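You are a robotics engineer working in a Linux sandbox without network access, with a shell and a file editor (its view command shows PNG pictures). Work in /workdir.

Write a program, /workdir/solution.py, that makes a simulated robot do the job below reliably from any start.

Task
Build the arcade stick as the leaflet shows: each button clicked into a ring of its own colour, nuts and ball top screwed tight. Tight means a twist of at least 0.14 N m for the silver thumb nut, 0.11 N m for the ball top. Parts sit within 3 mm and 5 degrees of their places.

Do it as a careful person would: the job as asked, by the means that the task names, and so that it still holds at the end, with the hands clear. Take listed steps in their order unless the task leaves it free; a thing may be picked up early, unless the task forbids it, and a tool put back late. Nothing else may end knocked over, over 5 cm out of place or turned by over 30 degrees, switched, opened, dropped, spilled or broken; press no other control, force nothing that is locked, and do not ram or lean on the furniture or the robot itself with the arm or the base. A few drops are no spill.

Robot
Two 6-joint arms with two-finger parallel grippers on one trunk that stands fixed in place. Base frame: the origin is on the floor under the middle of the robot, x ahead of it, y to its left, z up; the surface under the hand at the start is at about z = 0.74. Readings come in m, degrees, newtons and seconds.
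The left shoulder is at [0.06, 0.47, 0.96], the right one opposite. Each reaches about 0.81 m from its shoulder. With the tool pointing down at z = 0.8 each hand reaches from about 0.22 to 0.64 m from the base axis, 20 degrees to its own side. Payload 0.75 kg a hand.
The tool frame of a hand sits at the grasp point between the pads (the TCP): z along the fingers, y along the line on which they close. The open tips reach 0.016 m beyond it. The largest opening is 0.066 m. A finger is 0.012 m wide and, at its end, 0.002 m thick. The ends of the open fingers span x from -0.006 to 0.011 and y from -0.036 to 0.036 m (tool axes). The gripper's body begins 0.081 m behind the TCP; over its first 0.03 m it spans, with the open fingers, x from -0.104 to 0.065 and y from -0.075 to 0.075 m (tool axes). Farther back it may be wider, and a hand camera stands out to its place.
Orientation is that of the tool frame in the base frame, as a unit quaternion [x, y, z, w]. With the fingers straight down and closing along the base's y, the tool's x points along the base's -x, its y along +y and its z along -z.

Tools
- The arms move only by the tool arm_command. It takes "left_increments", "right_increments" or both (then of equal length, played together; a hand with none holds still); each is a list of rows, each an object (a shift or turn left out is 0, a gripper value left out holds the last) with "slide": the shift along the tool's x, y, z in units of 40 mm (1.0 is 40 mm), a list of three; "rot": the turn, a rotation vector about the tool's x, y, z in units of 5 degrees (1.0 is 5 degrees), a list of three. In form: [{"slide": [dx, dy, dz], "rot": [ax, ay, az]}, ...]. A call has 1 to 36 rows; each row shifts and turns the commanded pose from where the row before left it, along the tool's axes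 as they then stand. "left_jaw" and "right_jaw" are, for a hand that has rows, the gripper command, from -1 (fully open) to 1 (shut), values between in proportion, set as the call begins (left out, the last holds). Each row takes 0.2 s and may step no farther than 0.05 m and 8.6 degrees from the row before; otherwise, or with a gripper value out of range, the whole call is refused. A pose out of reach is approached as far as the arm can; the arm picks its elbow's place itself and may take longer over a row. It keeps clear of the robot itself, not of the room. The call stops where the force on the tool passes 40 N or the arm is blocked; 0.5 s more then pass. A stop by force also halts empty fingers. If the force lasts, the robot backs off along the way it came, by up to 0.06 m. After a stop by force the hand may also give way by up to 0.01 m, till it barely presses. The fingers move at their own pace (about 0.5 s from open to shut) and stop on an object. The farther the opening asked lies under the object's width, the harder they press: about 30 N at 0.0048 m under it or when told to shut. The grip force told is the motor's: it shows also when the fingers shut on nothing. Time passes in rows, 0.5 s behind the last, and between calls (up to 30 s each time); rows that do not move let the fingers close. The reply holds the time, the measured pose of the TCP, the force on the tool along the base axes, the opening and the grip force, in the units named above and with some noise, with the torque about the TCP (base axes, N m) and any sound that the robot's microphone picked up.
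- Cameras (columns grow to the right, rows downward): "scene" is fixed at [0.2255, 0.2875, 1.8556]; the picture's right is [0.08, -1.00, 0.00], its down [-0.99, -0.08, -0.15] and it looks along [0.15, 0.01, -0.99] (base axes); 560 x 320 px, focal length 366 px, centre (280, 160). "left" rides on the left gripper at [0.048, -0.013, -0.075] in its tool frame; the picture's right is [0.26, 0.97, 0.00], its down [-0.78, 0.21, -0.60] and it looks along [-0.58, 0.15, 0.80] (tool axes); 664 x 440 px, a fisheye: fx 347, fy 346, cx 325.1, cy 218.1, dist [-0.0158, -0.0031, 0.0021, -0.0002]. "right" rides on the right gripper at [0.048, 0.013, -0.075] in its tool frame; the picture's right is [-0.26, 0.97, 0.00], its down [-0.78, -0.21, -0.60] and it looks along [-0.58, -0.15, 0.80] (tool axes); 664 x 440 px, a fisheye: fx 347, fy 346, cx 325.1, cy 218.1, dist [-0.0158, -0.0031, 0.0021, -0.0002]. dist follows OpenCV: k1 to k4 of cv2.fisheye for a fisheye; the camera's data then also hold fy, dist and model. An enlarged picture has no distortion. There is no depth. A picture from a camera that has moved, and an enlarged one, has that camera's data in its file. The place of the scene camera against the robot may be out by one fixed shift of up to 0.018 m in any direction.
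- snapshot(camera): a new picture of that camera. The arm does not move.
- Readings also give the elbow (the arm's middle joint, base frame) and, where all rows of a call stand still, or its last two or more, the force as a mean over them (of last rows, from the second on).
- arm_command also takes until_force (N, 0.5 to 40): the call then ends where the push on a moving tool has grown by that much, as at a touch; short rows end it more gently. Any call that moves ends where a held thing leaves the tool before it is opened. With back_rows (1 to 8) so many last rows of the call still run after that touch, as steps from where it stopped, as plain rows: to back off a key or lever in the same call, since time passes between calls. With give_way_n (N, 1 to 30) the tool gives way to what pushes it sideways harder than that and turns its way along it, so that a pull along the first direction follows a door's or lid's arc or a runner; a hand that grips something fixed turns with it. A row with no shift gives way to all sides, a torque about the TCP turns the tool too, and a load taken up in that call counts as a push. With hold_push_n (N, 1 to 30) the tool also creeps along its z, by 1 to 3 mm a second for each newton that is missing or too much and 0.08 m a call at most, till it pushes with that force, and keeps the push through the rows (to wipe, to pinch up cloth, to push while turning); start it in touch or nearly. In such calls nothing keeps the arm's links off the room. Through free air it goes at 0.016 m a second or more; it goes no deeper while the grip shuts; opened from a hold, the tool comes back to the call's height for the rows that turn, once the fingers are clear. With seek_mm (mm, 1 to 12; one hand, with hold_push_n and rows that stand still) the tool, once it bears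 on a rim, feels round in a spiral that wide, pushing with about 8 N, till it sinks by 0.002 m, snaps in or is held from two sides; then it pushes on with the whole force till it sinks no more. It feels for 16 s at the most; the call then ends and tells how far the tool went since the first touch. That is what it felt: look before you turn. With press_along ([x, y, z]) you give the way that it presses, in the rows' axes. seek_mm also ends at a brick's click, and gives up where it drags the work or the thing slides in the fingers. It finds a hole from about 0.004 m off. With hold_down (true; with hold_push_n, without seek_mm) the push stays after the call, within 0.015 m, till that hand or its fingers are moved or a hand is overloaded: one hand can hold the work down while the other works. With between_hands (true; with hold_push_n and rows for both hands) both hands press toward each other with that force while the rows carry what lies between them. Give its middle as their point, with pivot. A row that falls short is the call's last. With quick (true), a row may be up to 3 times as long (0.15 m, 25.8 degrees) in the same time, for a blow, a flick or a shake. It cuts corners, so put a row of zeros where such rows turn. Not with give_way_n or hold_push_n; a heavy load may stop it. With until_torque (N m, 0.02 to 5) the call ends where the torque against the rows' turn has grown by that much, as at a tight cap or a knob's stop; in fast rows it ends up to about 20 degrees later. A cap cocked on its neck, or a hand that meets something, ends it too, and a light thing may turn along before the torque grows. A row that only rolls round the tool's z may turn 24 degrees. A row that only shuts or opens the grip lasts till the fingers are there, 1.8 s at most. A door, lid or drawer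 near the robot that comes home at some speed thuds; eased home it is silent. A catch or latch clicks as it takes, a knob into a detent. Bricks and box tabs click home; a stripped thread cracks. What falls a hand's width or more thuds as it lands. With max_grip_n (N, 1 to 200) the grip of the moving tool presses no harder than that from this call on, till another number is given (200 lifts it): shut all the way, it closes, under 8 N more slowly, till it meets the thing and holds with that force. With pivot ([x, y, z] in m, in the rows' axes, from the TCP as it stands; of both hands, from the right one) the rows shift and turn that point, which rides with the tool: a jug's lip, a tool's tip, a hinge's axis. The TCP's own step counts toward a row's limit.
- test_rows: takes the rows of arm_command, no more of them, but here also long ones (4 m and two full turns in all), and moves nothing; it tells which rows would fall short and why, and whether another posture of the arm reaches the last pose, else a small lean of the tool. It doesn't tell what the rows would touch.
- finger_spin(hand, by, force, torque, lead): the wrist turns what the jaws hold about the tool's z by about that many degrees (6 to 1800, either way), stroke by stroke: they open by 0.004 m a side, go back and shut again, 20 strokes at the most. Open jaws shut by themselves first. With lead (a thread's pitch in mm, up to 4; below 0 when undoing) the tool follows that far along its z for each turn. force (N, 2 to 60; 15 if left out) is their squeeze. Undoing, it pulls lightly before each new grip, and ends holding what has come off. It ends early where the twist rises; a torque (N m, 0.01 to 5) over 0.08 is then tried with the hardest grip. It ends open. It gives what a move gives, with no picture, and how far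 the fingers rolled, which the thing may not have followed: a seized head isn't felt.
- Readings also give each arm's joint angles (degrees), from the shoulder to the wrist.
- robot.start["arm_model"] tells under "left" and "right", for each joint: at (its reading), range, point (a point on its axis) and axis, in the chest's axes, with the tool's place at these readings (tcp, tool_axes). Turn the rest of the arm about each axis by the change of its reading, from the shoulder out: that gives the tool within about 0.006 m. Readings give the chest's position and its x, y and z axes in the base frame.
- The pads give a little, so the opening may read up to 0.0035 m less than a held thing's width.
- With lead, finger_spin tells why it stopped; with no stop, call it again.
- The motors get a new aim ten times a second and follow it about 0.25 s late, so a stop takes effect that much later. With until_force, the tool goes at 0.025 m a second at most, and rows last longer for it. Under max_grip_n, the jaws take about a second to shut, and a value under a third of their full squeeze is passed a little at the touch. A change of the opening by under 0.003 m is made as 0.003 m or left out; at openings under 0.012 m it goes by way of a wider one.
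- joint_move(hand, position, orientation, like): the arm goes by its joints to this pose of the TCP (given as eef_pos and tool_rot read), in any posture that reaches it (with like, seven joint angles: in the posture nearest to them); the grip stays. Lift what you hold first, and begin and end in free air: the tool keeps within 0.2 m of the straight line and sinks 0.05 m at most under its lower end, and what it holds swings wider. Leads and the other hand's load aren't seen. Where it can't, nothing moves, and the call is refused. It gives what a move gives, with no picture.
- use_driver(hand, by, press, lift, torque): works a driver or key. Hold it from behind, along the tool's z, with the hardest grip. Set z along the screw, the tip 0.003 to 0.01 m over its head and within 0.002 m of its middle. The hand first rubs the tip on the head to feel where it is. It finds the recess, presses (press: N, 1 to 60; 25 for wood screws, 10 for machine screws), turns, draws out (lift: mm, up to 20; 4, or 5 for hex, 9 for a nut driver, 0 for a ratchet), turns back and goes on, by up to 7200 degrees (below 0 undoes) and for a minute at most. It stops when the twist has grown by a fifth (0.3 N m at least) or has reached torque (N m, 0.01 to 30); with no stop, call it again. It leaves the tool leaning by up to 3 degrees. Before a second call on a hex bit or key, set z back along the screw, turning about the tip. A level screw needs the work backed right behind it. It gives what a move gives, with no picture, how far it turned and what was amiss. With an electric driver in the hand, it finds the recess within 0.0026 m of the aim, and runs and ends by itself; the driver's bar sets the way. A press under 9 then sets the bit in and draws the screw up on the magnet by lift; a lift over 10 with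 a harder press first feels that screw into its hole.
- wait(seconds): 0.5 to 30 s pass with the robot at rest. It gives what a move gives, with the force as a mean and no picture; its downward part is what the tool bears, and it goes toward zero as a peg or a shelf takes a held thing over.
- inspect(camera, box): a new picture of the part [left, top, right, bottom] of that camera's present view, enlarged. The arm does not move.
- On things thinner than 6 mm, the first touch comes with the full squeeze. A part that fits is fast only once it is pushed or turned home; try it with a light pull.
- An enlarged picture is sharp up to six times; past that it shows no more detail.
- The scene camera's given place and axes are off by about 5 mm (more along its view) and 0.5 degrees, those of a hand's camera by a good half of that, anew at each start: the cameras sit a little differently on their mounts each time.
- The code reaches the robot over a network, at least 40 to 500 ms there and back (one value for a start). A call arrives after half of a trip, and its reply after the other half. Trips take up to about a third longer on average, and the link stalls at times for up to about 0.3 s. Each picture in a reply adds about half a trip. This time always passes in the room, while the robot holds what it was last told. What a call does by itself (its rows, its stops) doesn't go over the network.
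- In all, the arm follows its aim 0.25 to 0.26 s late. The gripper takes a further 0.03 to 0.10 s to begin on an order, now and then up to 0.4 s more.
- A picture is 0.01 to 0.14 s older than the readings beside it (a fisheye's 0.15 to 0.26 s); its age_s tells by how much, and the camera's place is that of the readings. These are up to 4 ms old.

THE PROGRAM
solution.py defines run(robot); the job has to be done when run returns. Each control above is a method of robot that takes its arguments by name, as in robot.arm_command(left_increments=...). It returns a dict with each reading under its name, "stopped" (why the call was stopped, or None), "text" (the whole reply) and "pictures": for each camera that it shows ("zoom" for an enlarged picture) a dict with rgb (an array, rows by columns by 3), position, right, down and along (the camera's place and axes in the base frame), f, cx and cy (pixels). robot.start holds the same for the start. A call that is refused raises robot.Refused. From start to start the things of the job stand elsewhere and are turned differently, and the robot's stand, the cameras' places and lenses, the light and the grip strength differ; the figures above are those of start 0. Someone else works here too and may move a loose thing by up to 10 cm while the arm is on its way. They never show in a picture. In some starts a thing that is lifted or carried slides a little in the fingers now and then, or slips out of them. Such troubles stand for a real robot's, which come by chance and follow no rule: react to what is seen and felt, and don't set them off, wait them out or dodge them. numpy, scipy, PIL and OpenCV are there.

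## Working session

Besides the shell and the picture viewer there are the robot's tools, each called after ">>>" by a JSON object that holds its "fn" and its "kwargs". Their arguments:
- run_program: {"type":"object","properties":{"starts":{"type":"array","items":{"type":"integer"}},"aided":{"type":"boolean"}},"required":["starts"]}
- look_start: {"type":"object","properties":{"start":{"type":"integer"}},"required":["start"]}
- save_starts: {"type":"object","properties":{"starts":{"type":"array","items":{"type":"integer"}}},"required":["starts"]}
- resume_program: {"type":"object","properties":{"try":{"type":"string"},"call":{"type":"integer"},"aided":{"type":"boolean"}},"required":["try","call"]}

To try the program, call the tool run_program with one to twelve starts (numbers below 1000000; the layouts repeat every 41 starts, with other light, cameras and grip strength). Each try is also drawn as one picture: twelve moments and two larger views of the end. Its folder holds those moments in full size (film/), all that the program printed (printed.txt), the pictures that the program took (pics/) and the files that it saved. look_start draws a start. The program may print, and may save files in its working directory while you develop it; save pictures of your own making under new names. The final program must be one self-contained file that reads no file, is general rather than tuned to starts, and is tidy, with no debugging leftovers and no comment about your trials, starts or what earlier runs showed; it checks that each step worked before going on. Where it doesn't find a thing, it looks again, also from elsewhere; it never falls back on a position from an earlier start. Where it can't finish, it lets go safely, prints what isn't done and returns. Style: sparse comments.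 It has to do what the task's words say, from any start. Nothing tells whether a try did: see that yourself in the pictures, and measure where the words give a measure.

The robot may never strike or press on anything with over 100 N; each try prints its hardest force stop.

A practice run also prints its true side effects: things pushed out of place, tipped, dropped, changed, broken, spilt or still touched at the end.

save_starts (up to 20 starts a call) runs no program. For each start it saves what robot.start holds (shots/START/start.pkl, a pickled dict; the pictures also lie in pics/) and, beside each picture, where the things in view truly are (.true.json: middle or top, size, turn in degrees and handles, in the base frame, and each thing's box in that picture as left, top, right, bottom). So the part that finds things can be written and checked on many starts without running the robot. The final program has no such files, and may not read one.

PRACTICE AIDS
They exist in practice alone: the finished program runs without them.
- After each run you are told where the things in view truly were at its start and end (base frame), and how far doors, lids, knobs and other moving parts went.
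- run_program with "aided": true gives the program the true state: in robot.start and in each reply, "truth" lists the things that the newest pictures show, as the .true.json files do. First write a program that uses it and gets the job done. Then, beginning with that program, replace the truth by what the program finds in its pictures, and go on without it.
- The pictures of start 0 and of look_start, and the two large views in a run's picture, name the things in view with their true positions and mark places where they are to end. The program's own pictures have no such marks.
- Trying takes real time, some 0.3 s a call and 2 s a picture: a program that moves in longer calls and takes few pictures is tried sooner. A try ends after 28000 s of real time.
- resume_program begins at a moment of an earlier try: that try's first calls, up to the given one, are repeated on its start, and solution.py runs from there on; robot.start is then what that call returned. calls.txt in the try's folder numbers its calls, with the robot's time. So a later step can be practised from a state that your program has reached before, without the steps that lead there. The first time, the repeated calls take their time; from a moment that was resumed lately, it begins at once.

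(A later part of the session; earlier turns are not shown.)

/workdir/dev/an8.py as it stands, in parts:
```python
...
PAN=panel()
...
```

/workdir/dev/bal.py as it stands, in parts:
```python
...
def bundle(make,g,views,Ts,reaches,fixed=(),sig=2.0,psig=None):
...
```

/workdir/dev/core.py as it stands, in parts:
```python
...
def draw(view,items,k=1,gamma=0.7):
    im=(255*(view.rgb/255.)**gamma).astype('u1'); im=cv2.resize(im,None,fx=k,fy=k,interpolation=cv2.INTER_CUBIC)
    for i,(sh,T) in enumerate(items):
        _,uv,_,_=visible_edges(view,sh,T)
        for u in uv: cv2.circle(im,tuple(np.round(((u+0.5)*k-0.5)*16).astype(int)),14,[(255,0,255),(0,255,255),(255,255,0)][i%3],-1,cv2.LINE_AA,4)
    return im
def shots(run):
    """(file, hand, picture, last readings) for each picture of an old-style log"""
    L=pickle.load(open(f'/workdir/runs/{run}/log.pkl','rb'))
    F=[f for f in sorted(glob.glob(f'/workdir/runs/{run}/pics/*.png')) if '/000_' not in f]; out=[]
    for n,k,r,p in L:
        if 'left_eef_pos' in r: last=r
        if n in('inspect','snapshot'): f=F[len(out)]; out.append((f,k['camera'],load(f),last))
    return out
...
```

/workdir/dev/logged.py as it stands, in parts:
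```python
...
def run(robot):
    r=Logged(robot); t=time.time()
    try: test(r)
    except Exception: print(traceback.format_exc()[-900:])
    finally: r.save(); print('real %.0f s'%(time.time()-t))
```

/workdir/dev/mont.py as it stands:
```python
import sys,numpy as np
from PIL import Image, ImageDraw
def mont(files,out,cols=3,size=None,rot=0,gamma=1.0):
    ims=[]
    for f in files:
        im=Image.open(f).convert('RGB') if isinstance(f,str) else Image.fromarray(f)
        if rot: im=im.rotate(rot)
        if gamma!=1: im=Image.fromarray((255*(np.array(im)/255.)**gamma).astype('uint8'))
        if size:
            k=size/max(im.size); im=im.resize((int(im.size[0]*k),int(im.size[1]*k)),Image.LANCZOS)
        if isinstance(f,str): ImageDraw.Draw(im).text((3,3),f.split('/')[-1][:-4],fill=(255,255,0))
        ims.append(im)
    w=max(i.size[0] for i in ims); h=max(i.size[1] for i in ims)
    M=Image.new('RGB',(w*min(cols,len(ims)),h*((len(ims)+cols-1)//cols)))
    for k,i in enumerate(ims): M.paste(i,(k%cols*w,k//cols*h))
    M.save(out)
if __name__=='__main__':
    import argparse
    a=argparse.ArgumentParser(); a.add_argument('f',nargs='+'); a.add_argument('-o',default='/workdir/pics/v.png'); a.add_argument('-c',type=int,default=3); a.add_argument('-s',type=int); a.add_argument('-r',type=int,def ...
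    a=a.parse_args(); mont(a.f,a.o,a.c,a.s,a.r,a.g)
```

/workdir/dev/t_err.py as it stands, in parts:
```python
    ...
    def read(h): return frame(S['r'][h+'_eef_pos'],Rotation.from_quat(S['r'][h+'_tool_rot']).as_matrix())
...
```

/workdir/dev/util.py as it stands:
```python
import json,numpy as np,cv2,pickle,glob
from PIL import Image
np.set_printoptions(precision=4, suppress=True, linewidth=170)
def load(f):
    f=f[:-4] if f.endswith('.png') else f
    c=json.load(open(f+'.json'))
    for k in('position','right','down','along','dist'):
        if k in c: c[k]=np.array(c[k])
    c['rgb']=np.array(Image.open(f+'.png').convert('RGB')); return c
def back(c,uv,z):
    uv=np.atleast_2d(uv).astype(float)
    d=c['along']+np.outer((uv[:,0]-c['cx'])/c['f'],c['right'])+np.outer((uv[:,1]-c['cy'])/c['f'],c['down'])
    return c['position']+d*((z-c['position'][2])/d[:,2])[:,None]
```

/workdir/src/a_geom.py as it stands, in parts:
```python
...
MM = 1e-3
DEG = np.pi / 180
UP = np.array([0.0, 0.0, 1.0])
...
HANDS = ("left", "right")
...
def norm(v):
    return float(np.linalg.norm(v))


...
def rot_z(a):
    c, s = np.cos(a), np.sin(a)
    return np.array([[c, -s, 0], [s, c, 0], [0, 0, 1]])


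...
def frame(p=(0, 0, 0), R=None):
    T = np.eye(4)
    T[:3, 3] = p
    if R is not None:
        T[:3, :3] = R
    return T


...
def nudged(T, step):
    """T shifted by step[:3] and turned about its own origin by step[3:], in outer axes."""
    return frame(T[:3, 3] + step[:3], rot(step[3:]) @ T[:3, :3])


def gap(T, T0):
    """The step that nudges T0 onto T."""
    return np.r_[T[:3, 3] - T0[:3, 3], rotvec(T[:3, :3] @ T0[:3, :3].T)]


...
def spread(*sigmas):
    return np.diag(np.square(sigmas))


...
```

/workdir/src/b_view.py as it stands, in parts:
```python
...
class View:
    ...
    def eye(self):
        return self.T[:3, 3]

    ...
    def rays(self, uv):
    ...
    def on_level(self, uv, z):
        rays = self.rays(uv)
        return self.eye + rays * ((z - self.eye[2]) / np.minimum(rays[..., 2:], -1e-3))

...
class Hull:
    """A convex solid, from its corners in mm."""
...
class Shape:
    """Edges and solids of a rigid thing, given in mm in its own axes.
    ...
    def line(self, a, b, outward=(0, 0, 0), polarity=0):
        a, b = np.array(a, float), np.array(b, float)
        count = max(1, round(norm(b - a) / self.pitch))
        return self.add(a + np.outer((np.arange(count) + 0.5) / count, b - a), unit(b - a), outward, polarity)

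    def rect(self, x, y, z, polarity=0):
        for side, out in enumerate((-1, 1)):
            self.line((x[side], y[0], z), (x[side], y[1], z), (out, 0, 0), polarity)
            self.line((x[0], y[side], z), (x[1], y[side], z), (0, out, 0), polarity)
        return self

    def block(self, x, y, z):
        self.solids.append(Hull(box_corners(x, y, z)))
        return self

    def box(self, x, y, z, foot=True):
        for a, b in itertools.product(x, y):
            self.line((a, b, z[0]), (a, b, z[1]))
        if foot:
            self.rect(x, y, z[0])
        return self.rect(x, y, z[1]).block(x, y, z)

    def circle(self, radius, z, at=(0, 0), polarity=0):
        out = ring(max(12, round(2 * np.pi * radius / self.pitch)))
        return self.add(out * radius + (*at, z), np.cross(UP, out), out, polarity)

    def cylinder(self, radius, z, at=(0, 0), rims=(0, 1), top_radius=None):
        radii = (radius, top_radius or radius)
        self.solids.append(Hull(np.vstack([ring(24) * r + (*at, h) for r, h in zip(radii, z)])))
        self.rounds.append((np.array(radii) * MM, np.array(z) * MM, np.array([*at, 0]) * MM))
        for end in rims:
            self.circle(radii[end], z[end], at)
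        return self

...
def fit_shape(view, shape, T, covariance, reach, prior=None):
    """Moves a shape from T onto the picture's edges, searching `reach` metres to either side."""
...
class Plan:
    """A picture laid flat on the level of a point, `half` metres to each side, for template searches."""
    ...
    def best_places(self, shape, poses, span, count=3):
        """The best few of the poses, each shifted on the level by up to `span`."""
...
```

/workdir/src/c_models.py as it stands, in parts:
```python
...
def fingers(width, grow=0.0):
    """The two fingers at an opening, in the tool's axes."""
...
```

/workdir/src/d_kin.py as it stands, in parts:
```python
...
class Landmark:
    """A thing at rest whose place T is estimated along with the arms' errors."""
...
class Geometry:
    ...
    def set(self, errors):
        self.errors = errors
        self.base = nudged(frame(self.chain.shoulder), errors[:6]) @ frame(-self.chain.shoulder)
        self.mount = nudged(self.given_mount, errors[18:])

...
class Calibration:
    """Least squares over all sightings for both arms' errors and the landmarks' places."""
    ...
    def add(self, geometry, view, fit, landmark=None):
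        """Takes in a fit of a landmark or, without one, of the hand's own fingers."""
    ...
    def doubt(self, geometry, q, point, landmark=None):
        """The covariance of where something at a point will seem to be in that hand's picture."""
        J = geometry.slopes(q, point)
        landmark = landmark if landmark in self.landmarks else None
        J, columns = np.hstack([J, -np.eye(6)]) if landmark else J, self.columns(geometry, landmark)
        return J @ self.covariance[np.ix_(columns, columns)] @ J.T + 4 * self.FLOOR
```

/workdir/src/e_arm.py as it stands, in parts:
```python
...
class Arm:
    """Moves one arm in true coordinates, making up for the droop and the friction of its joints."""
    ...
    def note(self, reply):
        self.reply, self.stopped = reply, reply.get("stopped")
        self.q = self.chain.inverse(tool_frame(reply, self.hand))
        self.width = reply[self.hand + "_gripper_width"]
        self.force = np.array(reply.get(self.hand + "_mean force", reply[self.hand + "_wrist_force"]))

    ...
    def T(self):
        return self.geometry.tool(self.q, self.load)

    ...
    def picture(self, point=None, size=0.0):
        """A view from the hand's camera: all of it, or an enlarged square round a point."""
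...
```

```bash
cd /workdir
cat >> dev/core.py <<'E'
U=np.array([1e3,1e3,1e3,57.296,57.296,57.296])
class Replay:
    """Arms for a logged run; view(i) gives picture i under the present calibration."""
    def __init__(s,run):
        s.S=shots(run); f=f'/workdir/runs/{run}/start.pkl'
        import os
        s.start=pickle.load(open(f if os.path.exists(f) else f'/workdir/shots/{run.split("start")[1]}/start.pkl','rb'))
        s.arms={h:Arm(s,h) for h in HANDS}; s.cal=Calibration([a.geometry for a in s.arms.values()])
    def snapshot(s,camera): return {'pictures':{camera:s.pic}}
    def view(s,i):
        f,h,s.pic,r=s.S[i]; a=s.arms[h]; a.note(r); v=a.picture(); v.arm=a; v.file=f; return v
E
cat > dev/cal0.py <<'E'
from core import *
exec(open('an8.py').read().split('def mount_fit')[0])
R=Replay('008_start0'); TP=Landmark(frame([.405,.628,.774]),spread(1e-4,1e-4,1e-4,1e-4,1e-4,1e-4))
for i in (2,3):
    v=R.view(i); v.blockers=[]; a=v.arm; f=fit_shape(v,fingers(a.width),a.T,spread(*[4*MM]*3,*[.3*DEG]*3),0.004); R.cal.add(a.geometry,v,f); print(f.score,a.geometry.errors[18:]*U)
for i in list(range(4,16))+[24,30]:
    v=R.view(i); a=v.arm; C=R.cal.doubt(a.geometry,v.q,TP.T[:3,3],TP)
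    c=Plan(v,TP.T[:3,3],(0.15,0.2),0.002).best_places(PAN,[frame(TP.T[:3,3],rot_z(x*DEG)) for x in(-3,0,3)],0.05,2) if i<7 else [TP.T]
    f=max((fit_shape(v,PAN,T,spread(.02,.02,.02,.07,.07,.07),0.005) for T in c),key=lambda f:f.score)
    print(i,round(f.score,2),(gap(f.T,TP.T)*U).round(2),(np.sqrt(np.diag(C))*U).round(1)); R.cal.add(a.geometry,v,f,TP)
print((a.geometry.errors.reshape(4,6)*[U,[57.3]*6,[57.3]*6,U]).round(2))
pickle.dump(a.geometry.errors,open('err0.pkl','wb'))
mont([R.S[i][0] for i in range(46,55)],'../pics/v.png',5,380,gamma=0.6)
E
cd dev && time python3 cal0.py
```

```text
0.9782939460307046 [ 2.007   0.4779 -2.9496  0.149  -0.0863 -0.2551]
0.979970961970231 [ 1.9082  0.5283 -2.9302  0.1763 -0.0338 -0.2527]
4 0.68 [-3.2   2.59 -1.26  1.06  0.64  1.61] [22.4 24.1 14.1  3.6  3.3  3.1]
5 0.71 [ 2.32  3.6   1.13  0.13 -0.47  0.17] [1.4 1.1 1.7 0.3 0.4 0.2]
6 0.67 [ 3.49  0.53  0.44  0.09 -0.48 -0.01] [0.9 1.  0.7 0.3 0.3 0.2]
7 0.71 [-1.23  0.33 -0.27  0.18 -0.08 -0.  ] [0.6 0.6 0.6 0.2 0.2 0.2]
8 0.75 [ 0.79  0.75 -0.3  -0.35  0.05  0.01] [0.7 0.7 0.6 0.2 0.2 0.2]
9 0.83 [ 0.28 -0.22  0.7  -0.02  0.16 -0.06] [0.8 0.6 0.7 0.2 0.2 0.2]
10 0.86 [-0.28 -0.96  0.05 -0.04 -0.1   0.  ] [0.6 0.6 0.6 0.2 0.2 0.2]
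11 0.73 [-0.38 -0.2  -0.11  0.43  0.11 -0.01] [0.6 0.6 0.5 0.2 0.2 0.2]
12 0.79 [-0.46  0.06  0.1   0.04 -0.03 -0.02] [0.6 0.6 0.5 0.2 0.2 0.2]
13 0.84 [-0.54  0.34 -0.55 -0.29 -0.18  0.04] [0.5 0.5 0.5 0.2 0.2 0.2]
14 0.8 [-0.4  -0.23  0.3   0.22  0.03 -0.02] [0.5 0.5 0.5 0.2 0.2 0.2]
15 0.87 [ 0.05  0.14  0.2  -0.28  0.1  -0.03] [0.5 0.5 0.5 0.2 0.2 0.2]
24 0.44 [ 0.83  0.7   0.09 -0.06  0.25 -0.01] [0.6 0.5 0.6 0.2 0.2 0.2]
30 0.46 [ 0.12  0.6   0.37 -0.09  0.2  -0.01] [0.6 0.5 0.5 0.2 0.2 0.2]
[[ 4.31 -1.1  -0.11  0.05  0.24  0.  ]
 [-0.51  0.18  0.06  0.67  0.96 -2.15]
 [ 0.   -0.04 -0.03 -0.34  0.03  0.  ]
 [ 1.97  0.99 -3.04  0.58 -0.09 -0.06]]
real	0m3.031s
user	0m2.983s
sys	0m0.160s
```

View /workdir/pics/v.png

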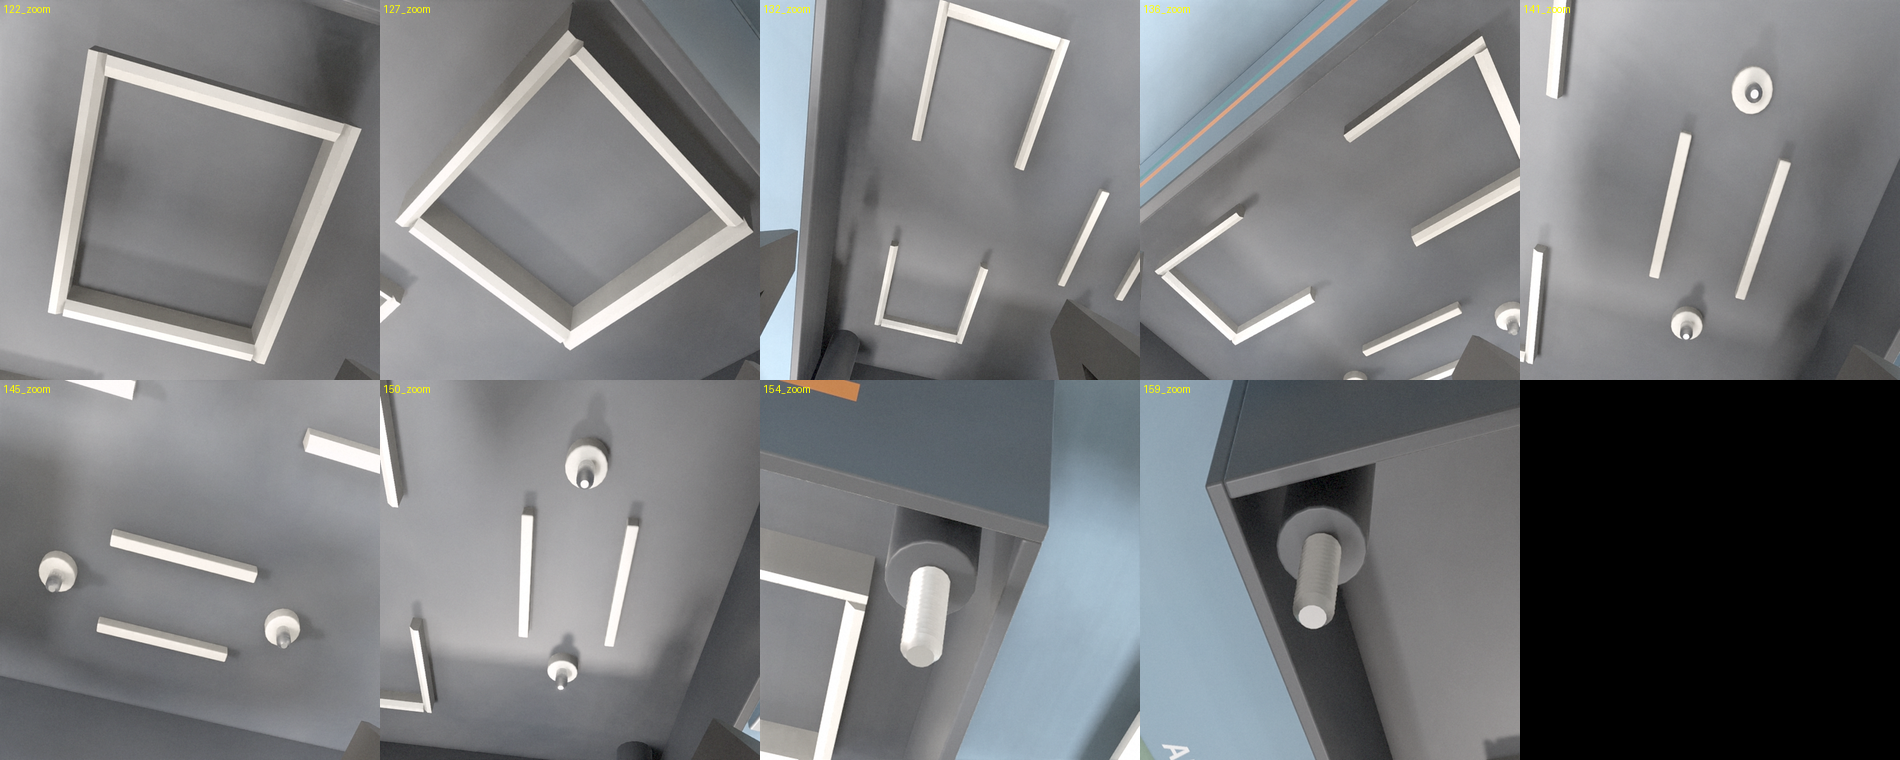

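```bash
cd /workdir/dev && cat > ba3.py <<'E'
from bal import *
R=Replay('008_start0'); R.view(2); R.arms['left'].geometry.set(pickle.load(open('err0.pkl','rb')))
def rib(s,a,b,inward,fl,h,t,cw,chh):
    a,b,n=np.array([*a,0.]),np.array([*b,0.]),np.array([*inward,0.])
    prof=[(0,fl),(0,h-chh),(-cw,h),(-t,h),(-t,fl)]
    s.solids.append(Hull([e+n*u+UP*z for e in(a,b) for u,z in prof]))
    for u,z in prof: s.line(a+n*u+UP*z,b+n*u+UP*z)
g0=dict(fl=4,H=46,wall=3,sqy=78,sqi=26.5,sqt=4,sqh=14,sqcw=2,sqch=2,wx=-35,wy=-40,wi=17.5,wt=3,wl=55.5,wh=10,wg=20,wcw=1.5,wch=1.5,bx=32,by=-40,pin=32.6,ri=12,ro=15,rl=20,rh=9,bossr=4.5,bossh=9,pinr=1.5,pinh=15,sx=66,sy=116,postr=7,posth=46,studr=3,studh=62,tipr=2,tiph=64,X=80,Y=130)
def case(g):
    s=Shape(pitch=2); fl=g['fl']; w=g['wall']; H=g['H']; X,Y=g['X'],g['Y']
    s.rect((-X,X),(-Y,Y),H).rect((-X+w,X-w),(-Y+w,Y-w),H).rect((-X,X),(-Y,Y),0)
    y=g['sqy']; i=g['sqi']
    for a in(-1,1):
        s.block((a*X,a*(X-w)),(-Y,Y),(0,H)).block((-X,X),(a*Y,a*(Y-w)),(0,H))
        for b in(-1,1):
            at=(a*g['sx'],b*g['sy']); s.cylinder(g['postr'],(fl,g['posth']),at,(1,)).cylinder(g['studr'],(g['posth'],g['studh']),at,()).cylinder(g['studr'],(g['studh'],g['tiph']),at,(1,),g['tipr']); s.line((a*X,b*Y,2),(a*X,b*Y,H))
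            rib(s,(g['wx']+a*g['wi'],g['wy']+b*g['wg']),(g['wx']+a*g['wi'],g['wy']+b*g['wl']),(-a,0),fl,g['wh'],g['wt'],g['wcw'],g['wch'])
        P=(fl,g['sqh'],g['sqt'],g['sqcw'],g['sqch'])
        rib(s,(a*i,y-i),(a*i,y+i),(-a,0),*P); rib(s,(-i,y+a*i),(i,y+a*i),(0,-a),*P)
        rib(s,(g['wx']-g['wi'],g['wy']+a*g['wl']),(g['wx']+g['wi'],g['wy']+a*g['wl']),(0,-a),fl,g['wh'],g['wt'],g['wcw'],g['wch'])
        s.box(sorted((g['bx']+a*g['ri'],g['bx']+a*g['ro'])),(g['by']-g['rl'],g['by']+g['rl']),(fl,g['rh']))
        s.cylinder(g['bossr'],(fl,g['bossh']),(g['bx'],g['by']+a*g['pin'])).cylinder(g['pinr'],(g['bossh'],g['pinh']),(g['bx'],g['by']+a*g['pin']),())
    return s
if __name__=='__main__':
    idx=list(range(16,24))+list(range(46,55)); V=[R.view(i) for i in idx]; TC=frame((.44,.328,.748)); sh=case(g0)
    for v in V[:8]: f=fit_shape(v,sh,TC,spread(.003,.003,.003,.003,.003,.003),0.003); print(round(f.score,2),(gap(f.T,TC)*U).round(1),end=';')
    g,Ts=bundle(case,g0,V,[TC]*len(V),[14,10,8,6,5,4,3,3],psig=[.0007]*3+[.002]*3)
    print(np.array([gap(T,TC)*U for T in Ts]).mean(0),np.array([gap(T,TC)*U for T in Ts]).std(0))
    pickle.dump((g,Ts),open('ba3.pkl','wb')); sh=case(g)
    mont([draw(V[k],[(sh,Ts[k])]) for k in(8,9,11,13,15,16)],'../pics/v.png',3,600)
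E
time python3 ba3.py
```

```text
0.21 [ 0.5  0.4 -0.4  0.  -0.  -0. ];0.29 [-0.2  0.5  1.4  0.  -0.   0.1];0.24 [ 0.5  0.4  1.2  0.1 -0.   0.1];0.19 [ 0.8 -0.3  0.2  0.  -0.   0. ];0.23 [1.6 0.1 0.5 0.  0.  0.1];0.3 [ 0.1 -0.7  0.9  0.  -0.   0.1];0.21 [-0.1 -0.8  3.   0.  -0.   0. ];0.26 [ 1.4  0.7  1.   0.  -0.  -0. ];[0.44, 0.46, 0.38, 0.45, 0.42, 0.45, 0.42, 0.49, 0.31, 0.21, 0.35, 0.37, 0.11, 0.38, 0.26, 0.34, 0.23] {'fl': 5.43, 'H': 49.03, 'wall': 2.47, 'sqy': 77.5, 'sqi': 26.5, 'sqt': 4.27, 'sqh': 16.04, 'sqcw': 1.97, 'sqch': 2.33, 'wx': -34.08, 'wy': -39.88, 'wi': 18.45, 'wt': 1.09, 'wl': 56.5, 'wh': 8.51, 'wg': 20.0, 'wcw': 1.09, 'wch': -1.9, 'bx': 32.55, 'by': -40.5, 'pin': 32.25, 'ri': 12.39, 'ro': 14.59, 'rl': 20.06, 'rh': 10.12, 'bossr': 3.24, 'bossh': 7.88, 'pinr': 1.46, 'pinh': 15.0, 'sx': 66.58, 'sy': 116.14, 'postr': 7.09, 'posth': 48.65, 'studr': 2.63, 'studh': 64.47, 'tipr': 2.25, 'tiph': 64.45, 'X': 79.29, 'Y': 129.69}
[ 0.8567 -0.0515 -0.0533  0.0648 -0.0461 -0.0337] [0.7582 0.6285 0.8432 0.1492 0.1528 0.0572]
real	1m44.742s
user	1m58.631s
sys	0m0.280s
```

```bash
cd /workdir && ls start0 start0/pics shots/0 shots/0/pics; python3 -c "
import json; d=json.load(open('shots/0/pics/000_scene.true.json')); print(type(d), [k for k in d] if isinstance(d,dict) else ''); L=d if isinstance(d,list) else d.get('things'); print(L[:3])" | cut -c1-900; python3 dev/mont.py runs/008_start0/pics/{122,127,138,145}_zoom.png -c 2 -g 0.6
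```

```text
shots/0:
pics
start.pkl

shots/0/pics:
000_left.json
000_left.png
000_left.true.json
000_right.json
000_right.png
000_right.true.json
000_scene.json
000_scene.png
000_scene.true.json

start0:
pics

start0/pics:
000_left.json
000_left.png
000_right.json
000_right.png
000_scene.json
000_scene.png
<class 'dict'> ['time_s', 'things']
[{'name': 'steel weight', 'centre': [0.564, 0.295, 0.756], 'size': [0.11, 0.034, 0.016], 'yaw': 81.0, 'tilt': 0, 'foot_top_z': [0.748, 0.764], 'box': [287, 99, 306, 110]}, {'name': 'encoder board', 'centre': [0.602, 0.475, 0.755], 'size': [0.08, 0.038, 0.015], 'yaw': 154.0, 'tilt': 0, 'foot_top_z': [0.748, 0.763], 'box': [219, 77, 242, 104]}, {'name': 'lever unit', 'centre': [0.562, 0.71, 0.794], 'size': [0.052, 0.052, 0.093], 'yaw': -85.0, 'tilt': 0, 'foot_top_z': [0.748, 0.841], 'box': [142, 86, 163, 105]}]Traceback (most recent call last):
  File "/workdir/dev/mont.py", line 20, in <module>
    a=a.parse_args(); mont(a.f,a.o,a.c,a.s,a.r,a.g)
                      ~~~~^^^^^^^^^^^^^^^^^^^^^^^^^
  File "/workdir/dev/mont.py", line 6, in mont
    im=Image.open(f).convert('RGB') if isinstance(f,str) else Image.fromarray(f)
       ~~~~~~~~~~^^^
    fp = builtins.open(filename, "rb")
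FileNotFoundError: [Errno 2] No such file or directory: 'runs/008_start0/pics/138_zoom.png'
```

View /workdir/pics/v.png

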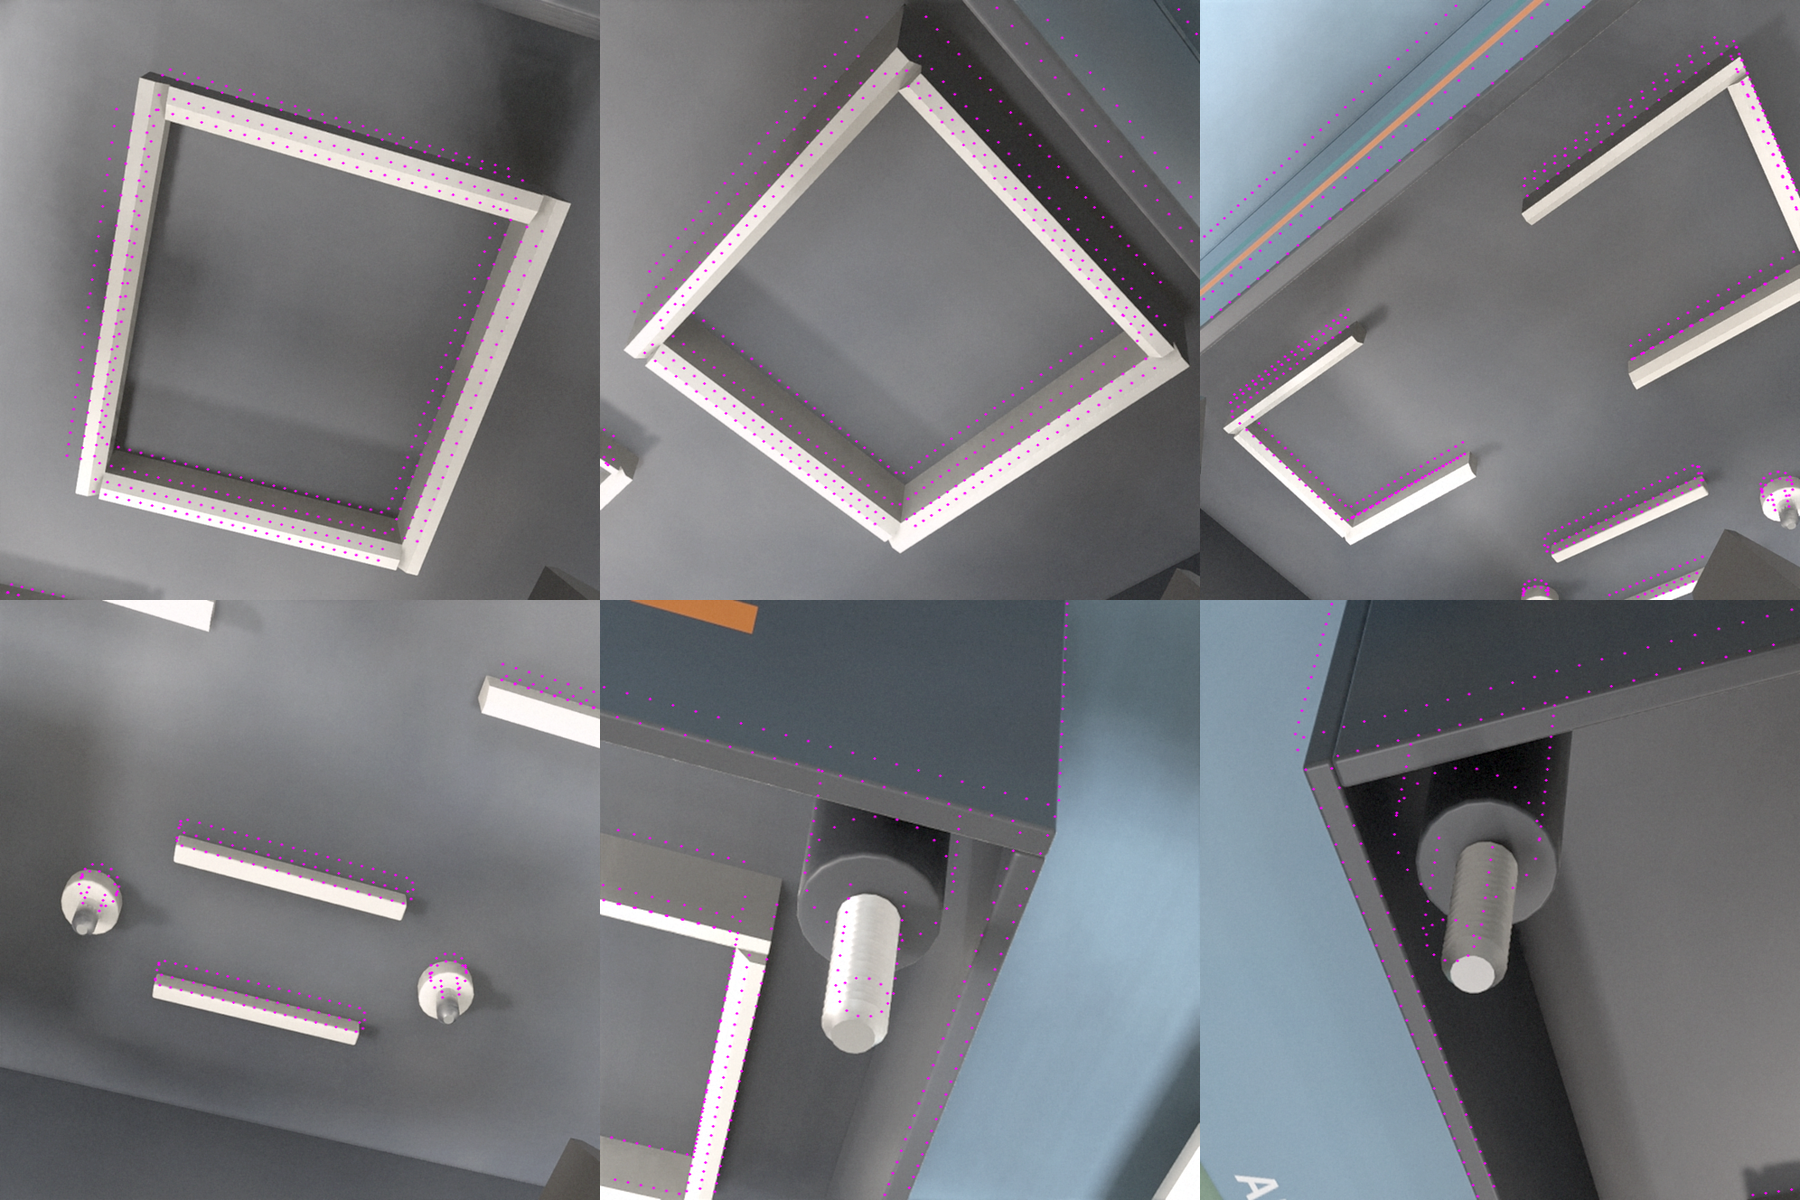

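```bash
cd /workdir/dev && cat >> core.py <<'E'
def tri(obs):
    A=np.zeros((3,3)); b=np.zeros(3)
    for v,uv in obs: d=v.rays(np.array(uv,float)-0.5); P=np.eye(3)-np.outer(d,d); A+=P; b+=P@v.eye
    X=np.linalg.solve(A,b); return X,max(norm(np.cross(X-v.eye,v.rays(np.array(uv,float)-0.5))) for v,uv in obs)*1e3
E
cat > /tmp/a.py <<'E'
import sys; sys.path.insert(0,'/workdir/dev')
from core import *
R=Replay('008_start0'); R.view(2); R.arms['left'].geometry.set(pickle.load(open('/workdir/dev/err0.pkl','rb')))
V={i:R.view(i) for i in range(46,55)}; a=664/600; b=664/380
def t(name,*o):
    X,e=tri([(V[i],np.array(uv)*k) for i,uv,k in o]); print(name,((X-[.44,.328,.748])*1e3).round(1),round(e,1))
for p,q in (((141,78),(297,48)),((571,204),(589,365)),((417,575),(299,552)),((76,493),(25,349)),((395,517),(303,484)),((399,545),(300,522))): t('pocket',(46,p,a),(47,q,a))
t('tip',(53,(253,435),a),(54,(272,374),a)); t('post',(53,(272,313),a),(54,(286,262),a)); t('corner',(53,(456,232),a),(54,(105,169),a))
t('boss',(51,(90,307),a),(50,(167,326),b),(52,(182,292),b)); t('boss',(51,(446,397),a),(50,(232,91),b),(52,(206,87),b))
t('pin',(51,(83,328),a),(50,(166,336),b),(52,(181,307),b)); t('pin',(51,(448,418),a),(50,(234,94),b),(52,(204,104),b))
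t('boss',(51,(446,397),a),(50,(167,326),b),(52,(182,292),b)); t('pin',(51,(448,418),a),(50,(166,336),b),(52,(181,307),b))
t('br',(48,(116,324),b),(49,(24,429),a)); t('br',(48,(202,343),b),(49,(150,544),a)); t('br',(48,(310,40),b),(49,(541,58),a)); t('brend',(48,(264,169),b),(49,(323,213),a))
E
python3 /tmp/a.py
```

```text
pocket [-28.2 107.7  15.5] 0.1
pocket [ 33.5 107.6  14.9] 0.0
pocket [33.2 46.  15.5] 0.0
pocket [-28.3  46.1  15.6] 0.2
pocket [28.4 50.7  4.2] 0.1
pocket [28.7 50.2 13.8] 0.3
tip [-64.4 115.2  66.5] 0.6
post [-64.5 115.5  50.1] 0.6
corner [-78.3 129.   50.5] 0.7
boss [ 36.5 -73.8   8.1] 0.7
boss [36.5 -7.6  8.2] 0.5
pin [ 36.6 -73.8  15. ] 0.7
pin [36.5 -7.7 15.2] 0.5
boss [ 26.5 -32.2  55.4] 20.4
pin [ 26.6 -32.   60.1] 20.3
br [ -50.4 -101.2    8.5] 0.2
br [  -9.2 -100.8    8.8] 0.2
br [  53.4   27.4 -297.9] 9.4
brend [  36.2  -74.  -235.9] 12.9
```

```bash
cd /workdir/dev && python3 - <<'E'
s=open('ba3.py').read()
s=s[:s.index("if __name__")]+'''g0.update(fl=4,H=50,posth=50,studh=65,tiph=66.5,sqh=15.5,sqi=26.4,sqt=4.3,sqcw=2,sqch=2,bossh=8,bossr=4,pinh=14,pin=33,wh=9,wi=17.6,wt=3,wl=56,wy=-40,wx=-34,bx=33,by=-40,rh=8,ri=12,ro=15)
if __name__=='__main__':
    idx=list(range(16,24))+list(range(46,55)); V=[R.view(i) for i in idx]; TC=frame((.44,.328,.748)); sh=case(g0); Ts=[]
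    for v in V:
        f=max((fit_shape(v,sh,nudged(TC,np.r_[dx,0,0,0,0,0]),spread(.002,.002,.0005,.003,.003,.003),0.002) for dx in(0,.002,.004)),key=lambda f:f.score); Ts.append(f.T)
    g,Ts=bundle(case,g0,V,Ts,[8,6,5,4,3,3],fixed=('X','Y','sx','sy','pinh','pinr'),psig=[.002,.002,.0007]+[.003]*3)
    print(np.array([gap(T,TC)*U for T in Ts]).mean(0),np.array([gap(T,TC)*U for T in Ts]).std(0))
    pickle.dump((g,Ts),open('ba3.pkl','wb')); sh=case(g)
    mont([draw(V[k],[(sh,Ts[k])]) for k in(9,10,11,13,15,5)],'../pics/v.png',3,500)
'''
open('ba3.py','w').write(s)
E
time python3 ba3.py
```

```text
[0.66, 0.72, 0.63, 0.53, 0.77, 0.78, 0.7, 0.62, 0.91, 0.78, 0.64, 0.7, 0.74, 0.77, 0.62, 0.71, 0.56] {'fl': 3.96, 'H': 49.56, 'wall': 2.87, 'sqy': 78.15, 'sqi': 26.43, 'sqt': 4.2, 'sqh': 15.89, 'sqcw': 2.06, 'sqch': 2.08, 'wx': -33.09, 'wy': -39.99, 'wi': 17.58, 'wt': 3.26, 'wl': 55.62, 'wh': 9.71, 'wg': 20.0, 'wcw': 1.56, 'wch': 1.64, 'bx': 34.06, 'by': -40.03, 'pin': 33.01, 'ri': 11.99, 'ro': 15.04, 'rl': 20.03, 'rh': 7.53, 'bossr': 4.97, 'bossh': 7.61, 'pinr': 1.5, 'pinh': 14.0, 'sx': 66.0, 'sy': 116.0, 'postr': 7.05, 'posth': 49.74, 'studr': 3.06, 'studh': 64.15, 'tipr': 2.03, 'tiph': 65.85, 'X': 80.0, 'Y': 130.0}
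[ 2.1259 -0.7705  1.0471 -0.0089 -0.03   -0.036 ] [0.6355 0.6614 0.5275 0.2188 0.1423 0.1178]
real	1m11.315s
user	1m21.718s
sys	0m0.264s
```

```bash
cd /workdir
python3 dev/mont.py runs/006_start0/pics/{032,038,044,050,056,080,085,117,091,099,105,111}_zoom.png -c 4 -s 440 -g 0.7; cd dev; python3 - <<'E'
from core import *
for i,(f,h,c,r) in enumerate(shots('006_start0')): print(i,f[-12:-9],h[0],f[-8:-4],round(c['f']),end=' | ')
E
```

```text
0 002 l left 347 | 1 003 l zoom 420 | 2 008 l left 347 | 3 009 l zoom 389 | 4 014 l left 347 | 5 015 l zoom 368 | 6 019 l left 347 | 7 020 l zoom 383 | 8 026 l left 347 | 9 027 l zoom 382 | 10 031 l left 347 | 11 032 l zoom 841 | 12 037 l left 347 | 13 038 l zoom 821 | 14 043 l left 347 | 15 044 l zoom 1052 | 16 049 l left 347 | 17 050 l zoom 695 | 18 055 l left 347 | 19 056 l zoom 795 | 20 061 l left 347 | 21 062 l zoom 413 | 22 067 l left 347 | 23 068 l zoom 381 | 24 073 l left 347 | 25 074 l zoom 319 | 26 079 l left 347 | 27 080 l zoom 1586 | 28 084 l left 347 | 29 085 l zoom 1896 | 30 090 l left 347 | 31 091 l zoom 1432 | 32 98_ r ight 347 | 33 099 r zoom 1607 | 34 04_ r ight 347 | 35 105 r zoom 1477 | 36 10_ r ight 347 | 37 111 r zoom 1352 | 38 16_ r ight 347 | 39 117 r zoom 1624 | 
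```

View /workdir/pics/v.png

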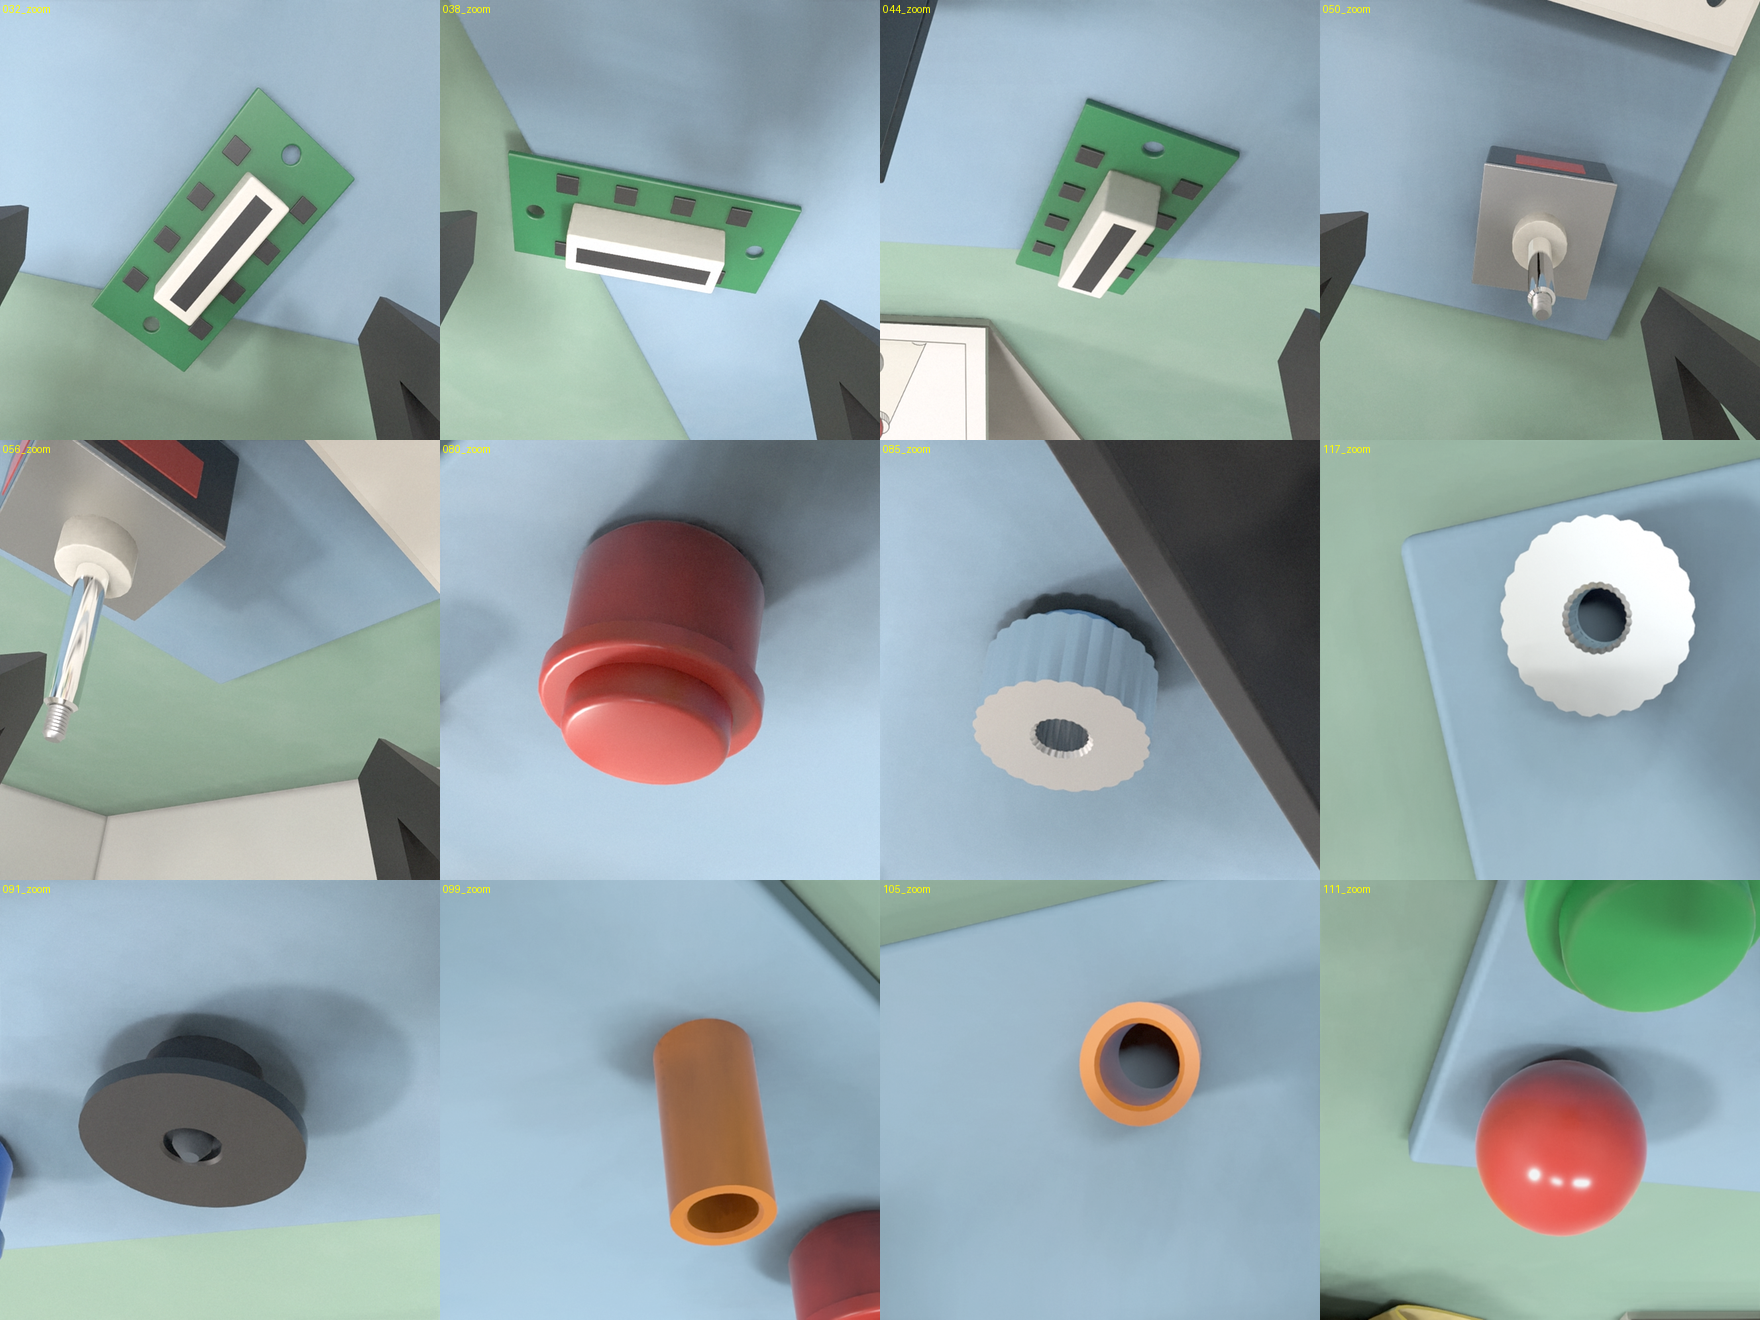

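```bash
cd /workdir/dev && cat > ba4.py <<'E'
from bal import *
R=Replay('006_start0'); R.view(0); R.arms['left'].geometry.set(pickle.load(open('err0.pkl','rb')))
def board(g):
    s=Shape(1).box((-40,40),(-19,19),(0,g['t'])).box((-g['cx'],g['cx']),(-g['cy'],g['cy']),(g['t'],g['h'])).rect((-g['sx'],g['sx']),(-g['sy'],g['sy']),g['h'])
    for a in(-1,1): s.circle(g['hr'],g['t'],(a*g['hx'],0))
    return s
def lever(g): return Shape(1).box((-26,26),(-26,26),(0,g['h'])).cylinder(g['cr'],(g['h'],g['ch'])).cylinder(g['sr'],(g['ch'],g['sh']),rims=(1,)).cylinder(g['tr'],(g['sh'],g['th']),rims=())
def button(g): return Shape(.7).cylinder(g['br'],(0,g['f0']),rims=(0,)).cylinder(g['fr'],(g['f0'],g['f1'])).cylinder(g['pr'],(g['f1'],g['h']))
def nut(g): return Shape(.5).cylinder(g['br'],(0,g['k0']),rims=(0,)).cylinder(g['kr'],(g['k0'],g['h'])).circle(g['cr'],g['h'])
def washer(g): return Shape(.7).cylinder(g['r'],(0,g['h'])).circle(g['cr'],g['h']).circle(g['pr'],-g['ph']).cylinder(g['pr'],(-g['ph'],0),rims=())
def sleeve(g): return Shape(.5).cylinder(g['r'],(0,g['h'])).circle(g['cr'],g['h']).circle(g['ir'],g['h']-1)
def ball(g): return Shape(.7).ball(g['r'],g['z'])
jobs=[(board,dict(t=2,cx=22,cy=6,h=15,sx=19,sy=2.5,hr=2.5,hx=33),(11,13,15),(.602,.475,.748),154,()),
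(lever,dict(h=30,cr=10,ch=42,sr=4.3,sh=83,tr=3,th=92),(17,19),None,0,('th',)),
(button,dict(br=14,f0=20,f1=24,fr=16.5,pr=12,h=29.5),(27,),None,0,('fr',)),
(nut,dict(br=8,k0=3,kr=10.6,h=14,cr=3.8),(29,39),None,0,('h',)),
(washer,dict(r=20,h=3,cr=5.2,pr=11,ph=12),(31,),(.57,.128,.760),0,('r','ph')),
(sleeve,dict(r=7.5,h=29,cr=5.7,ir=4.7),(33,35),(.319,.005,.748),0,('h',)),
(ball,dict(r=17.5,z=16),(37,),None,0,('r','z'))]
ims=[]
mid={17:((1538-1320,232),42),19:((97,560-440),42),27:((648-440,742-440),30),29:((1062-880,736-440),14),39:((1598-1320,615-440),14),37:((1561-1320,1148-880),16),33:((723-440,1214-880),29),35:((1140-880,1064-880),29),31:((192,1142-880),15)}
for make,g,idx,P,yaw,fixed in jobs:
    V=[R.view(i) for i in idx]; sh=make(g); Ts=[]
    for i,v in zip(idx,V):
        Q=P
        if i in mid: uv,z=mid[i]; Q=v.on_level(np.array(uv)*664/440,.748+z*MM); Q[2]=.760 if make is washer else .748
        yaws=np.arange(0,90,6) if make is lever else [yaw]
        C=Plan(v,np.array(Q)+[0,0,.015],0.07,0.0007).best_places(sh,[frame(Q,rot_z(y*DEG)) for y in yaws],0.012,3) if make in(board,lever) else [frame(Q)]
        t=.003 if v.arm.hand=='left' else .03
        f=max((fit_shape(v,sh,T,spread(.004,.004,.002 if t<.01 else .006,t,t,.1),0.0015) for T in C),key=lambda f:f.score); Ts.append(f.T)
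    print(make.__name__,end=' '); g,Ts=bundle(make,g,V,Ts,[14,10,8,6,4,3,3],fixed=fixed,sig=1,psig=[.003,.003,.002,.004,.004,.1]); print('   ',[T[:3,3].round(4) for T in Ts])
    for v,T in list(zip(V,Ts))[-2:]: ims.append(draw(v,[(make(g),T)]))
mont(ims,'../pics/v.png',4,400)
E
time python3 ba4.py
```

```text
board [0.82, 0.72, 0.64] {'t': 1.44, 'cx': 21.95, 'cy': 6.87, 'h': 14.77, 'sx': 18.97, 'sy': 2.97, 'hr': 2.68, 'hx': 33.1}
    [array([0.6029, 0.476 , 0.7483]), array([0.6027, 0.4756, 0.7479]), array([0.6038, 0.4755, 0.7468])]
lever [0.65, 0.65] {'h': 31.51, 'cr': 11.08, 'ch': 41.4, 'sr': 4.49, 'sh': 84.64, 'tr': 2.96, 'th': 92.0}
    [array([0.5617, 0.7112, 0.7476]), array([0.5469, 0.654 , 0.7464])]
button [0.35] {'br': 14.38, 'f0': 20.37, 'f1': 23.74, 'fr': 16.5, 'pr': 12.14, 'h': 29.19}
    [array([0.3365, 0.0686, 0.7458])]
nut [0.38, 0.47] {'br': 7.56, 'k0': 2.93, 'kr': 10.63, 'h': 14.0, 'cr': 3.78}
    [array([0.4527, 0.1582, 0.7487]), array([ 0.3041, -0.0796,  0.7522])]
washer [0.79] {'r': 20.0, 'h': 3.04, 'cr': 5.41, 'pr': 10.93, 'ph': 12.0}
    [array([0.5735, 0.1278, 0.7588])]
sleeve [0.82, 0.89] {'r': 7.42, 'h': 29.0, 'cr': 5.59, 'ir': 4.7}
    [array([0.3131, 0.0102, 0.7518]), array([0.3124, 0.0127, 0.7518])]
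ball [0.64] {'r': 17.5, 'z': 16.0}
    [array([ 0.5864, -0.0836,  0.7487])]
real	0m3.470s
user	0m3.516s
sys	0m0.124s
```

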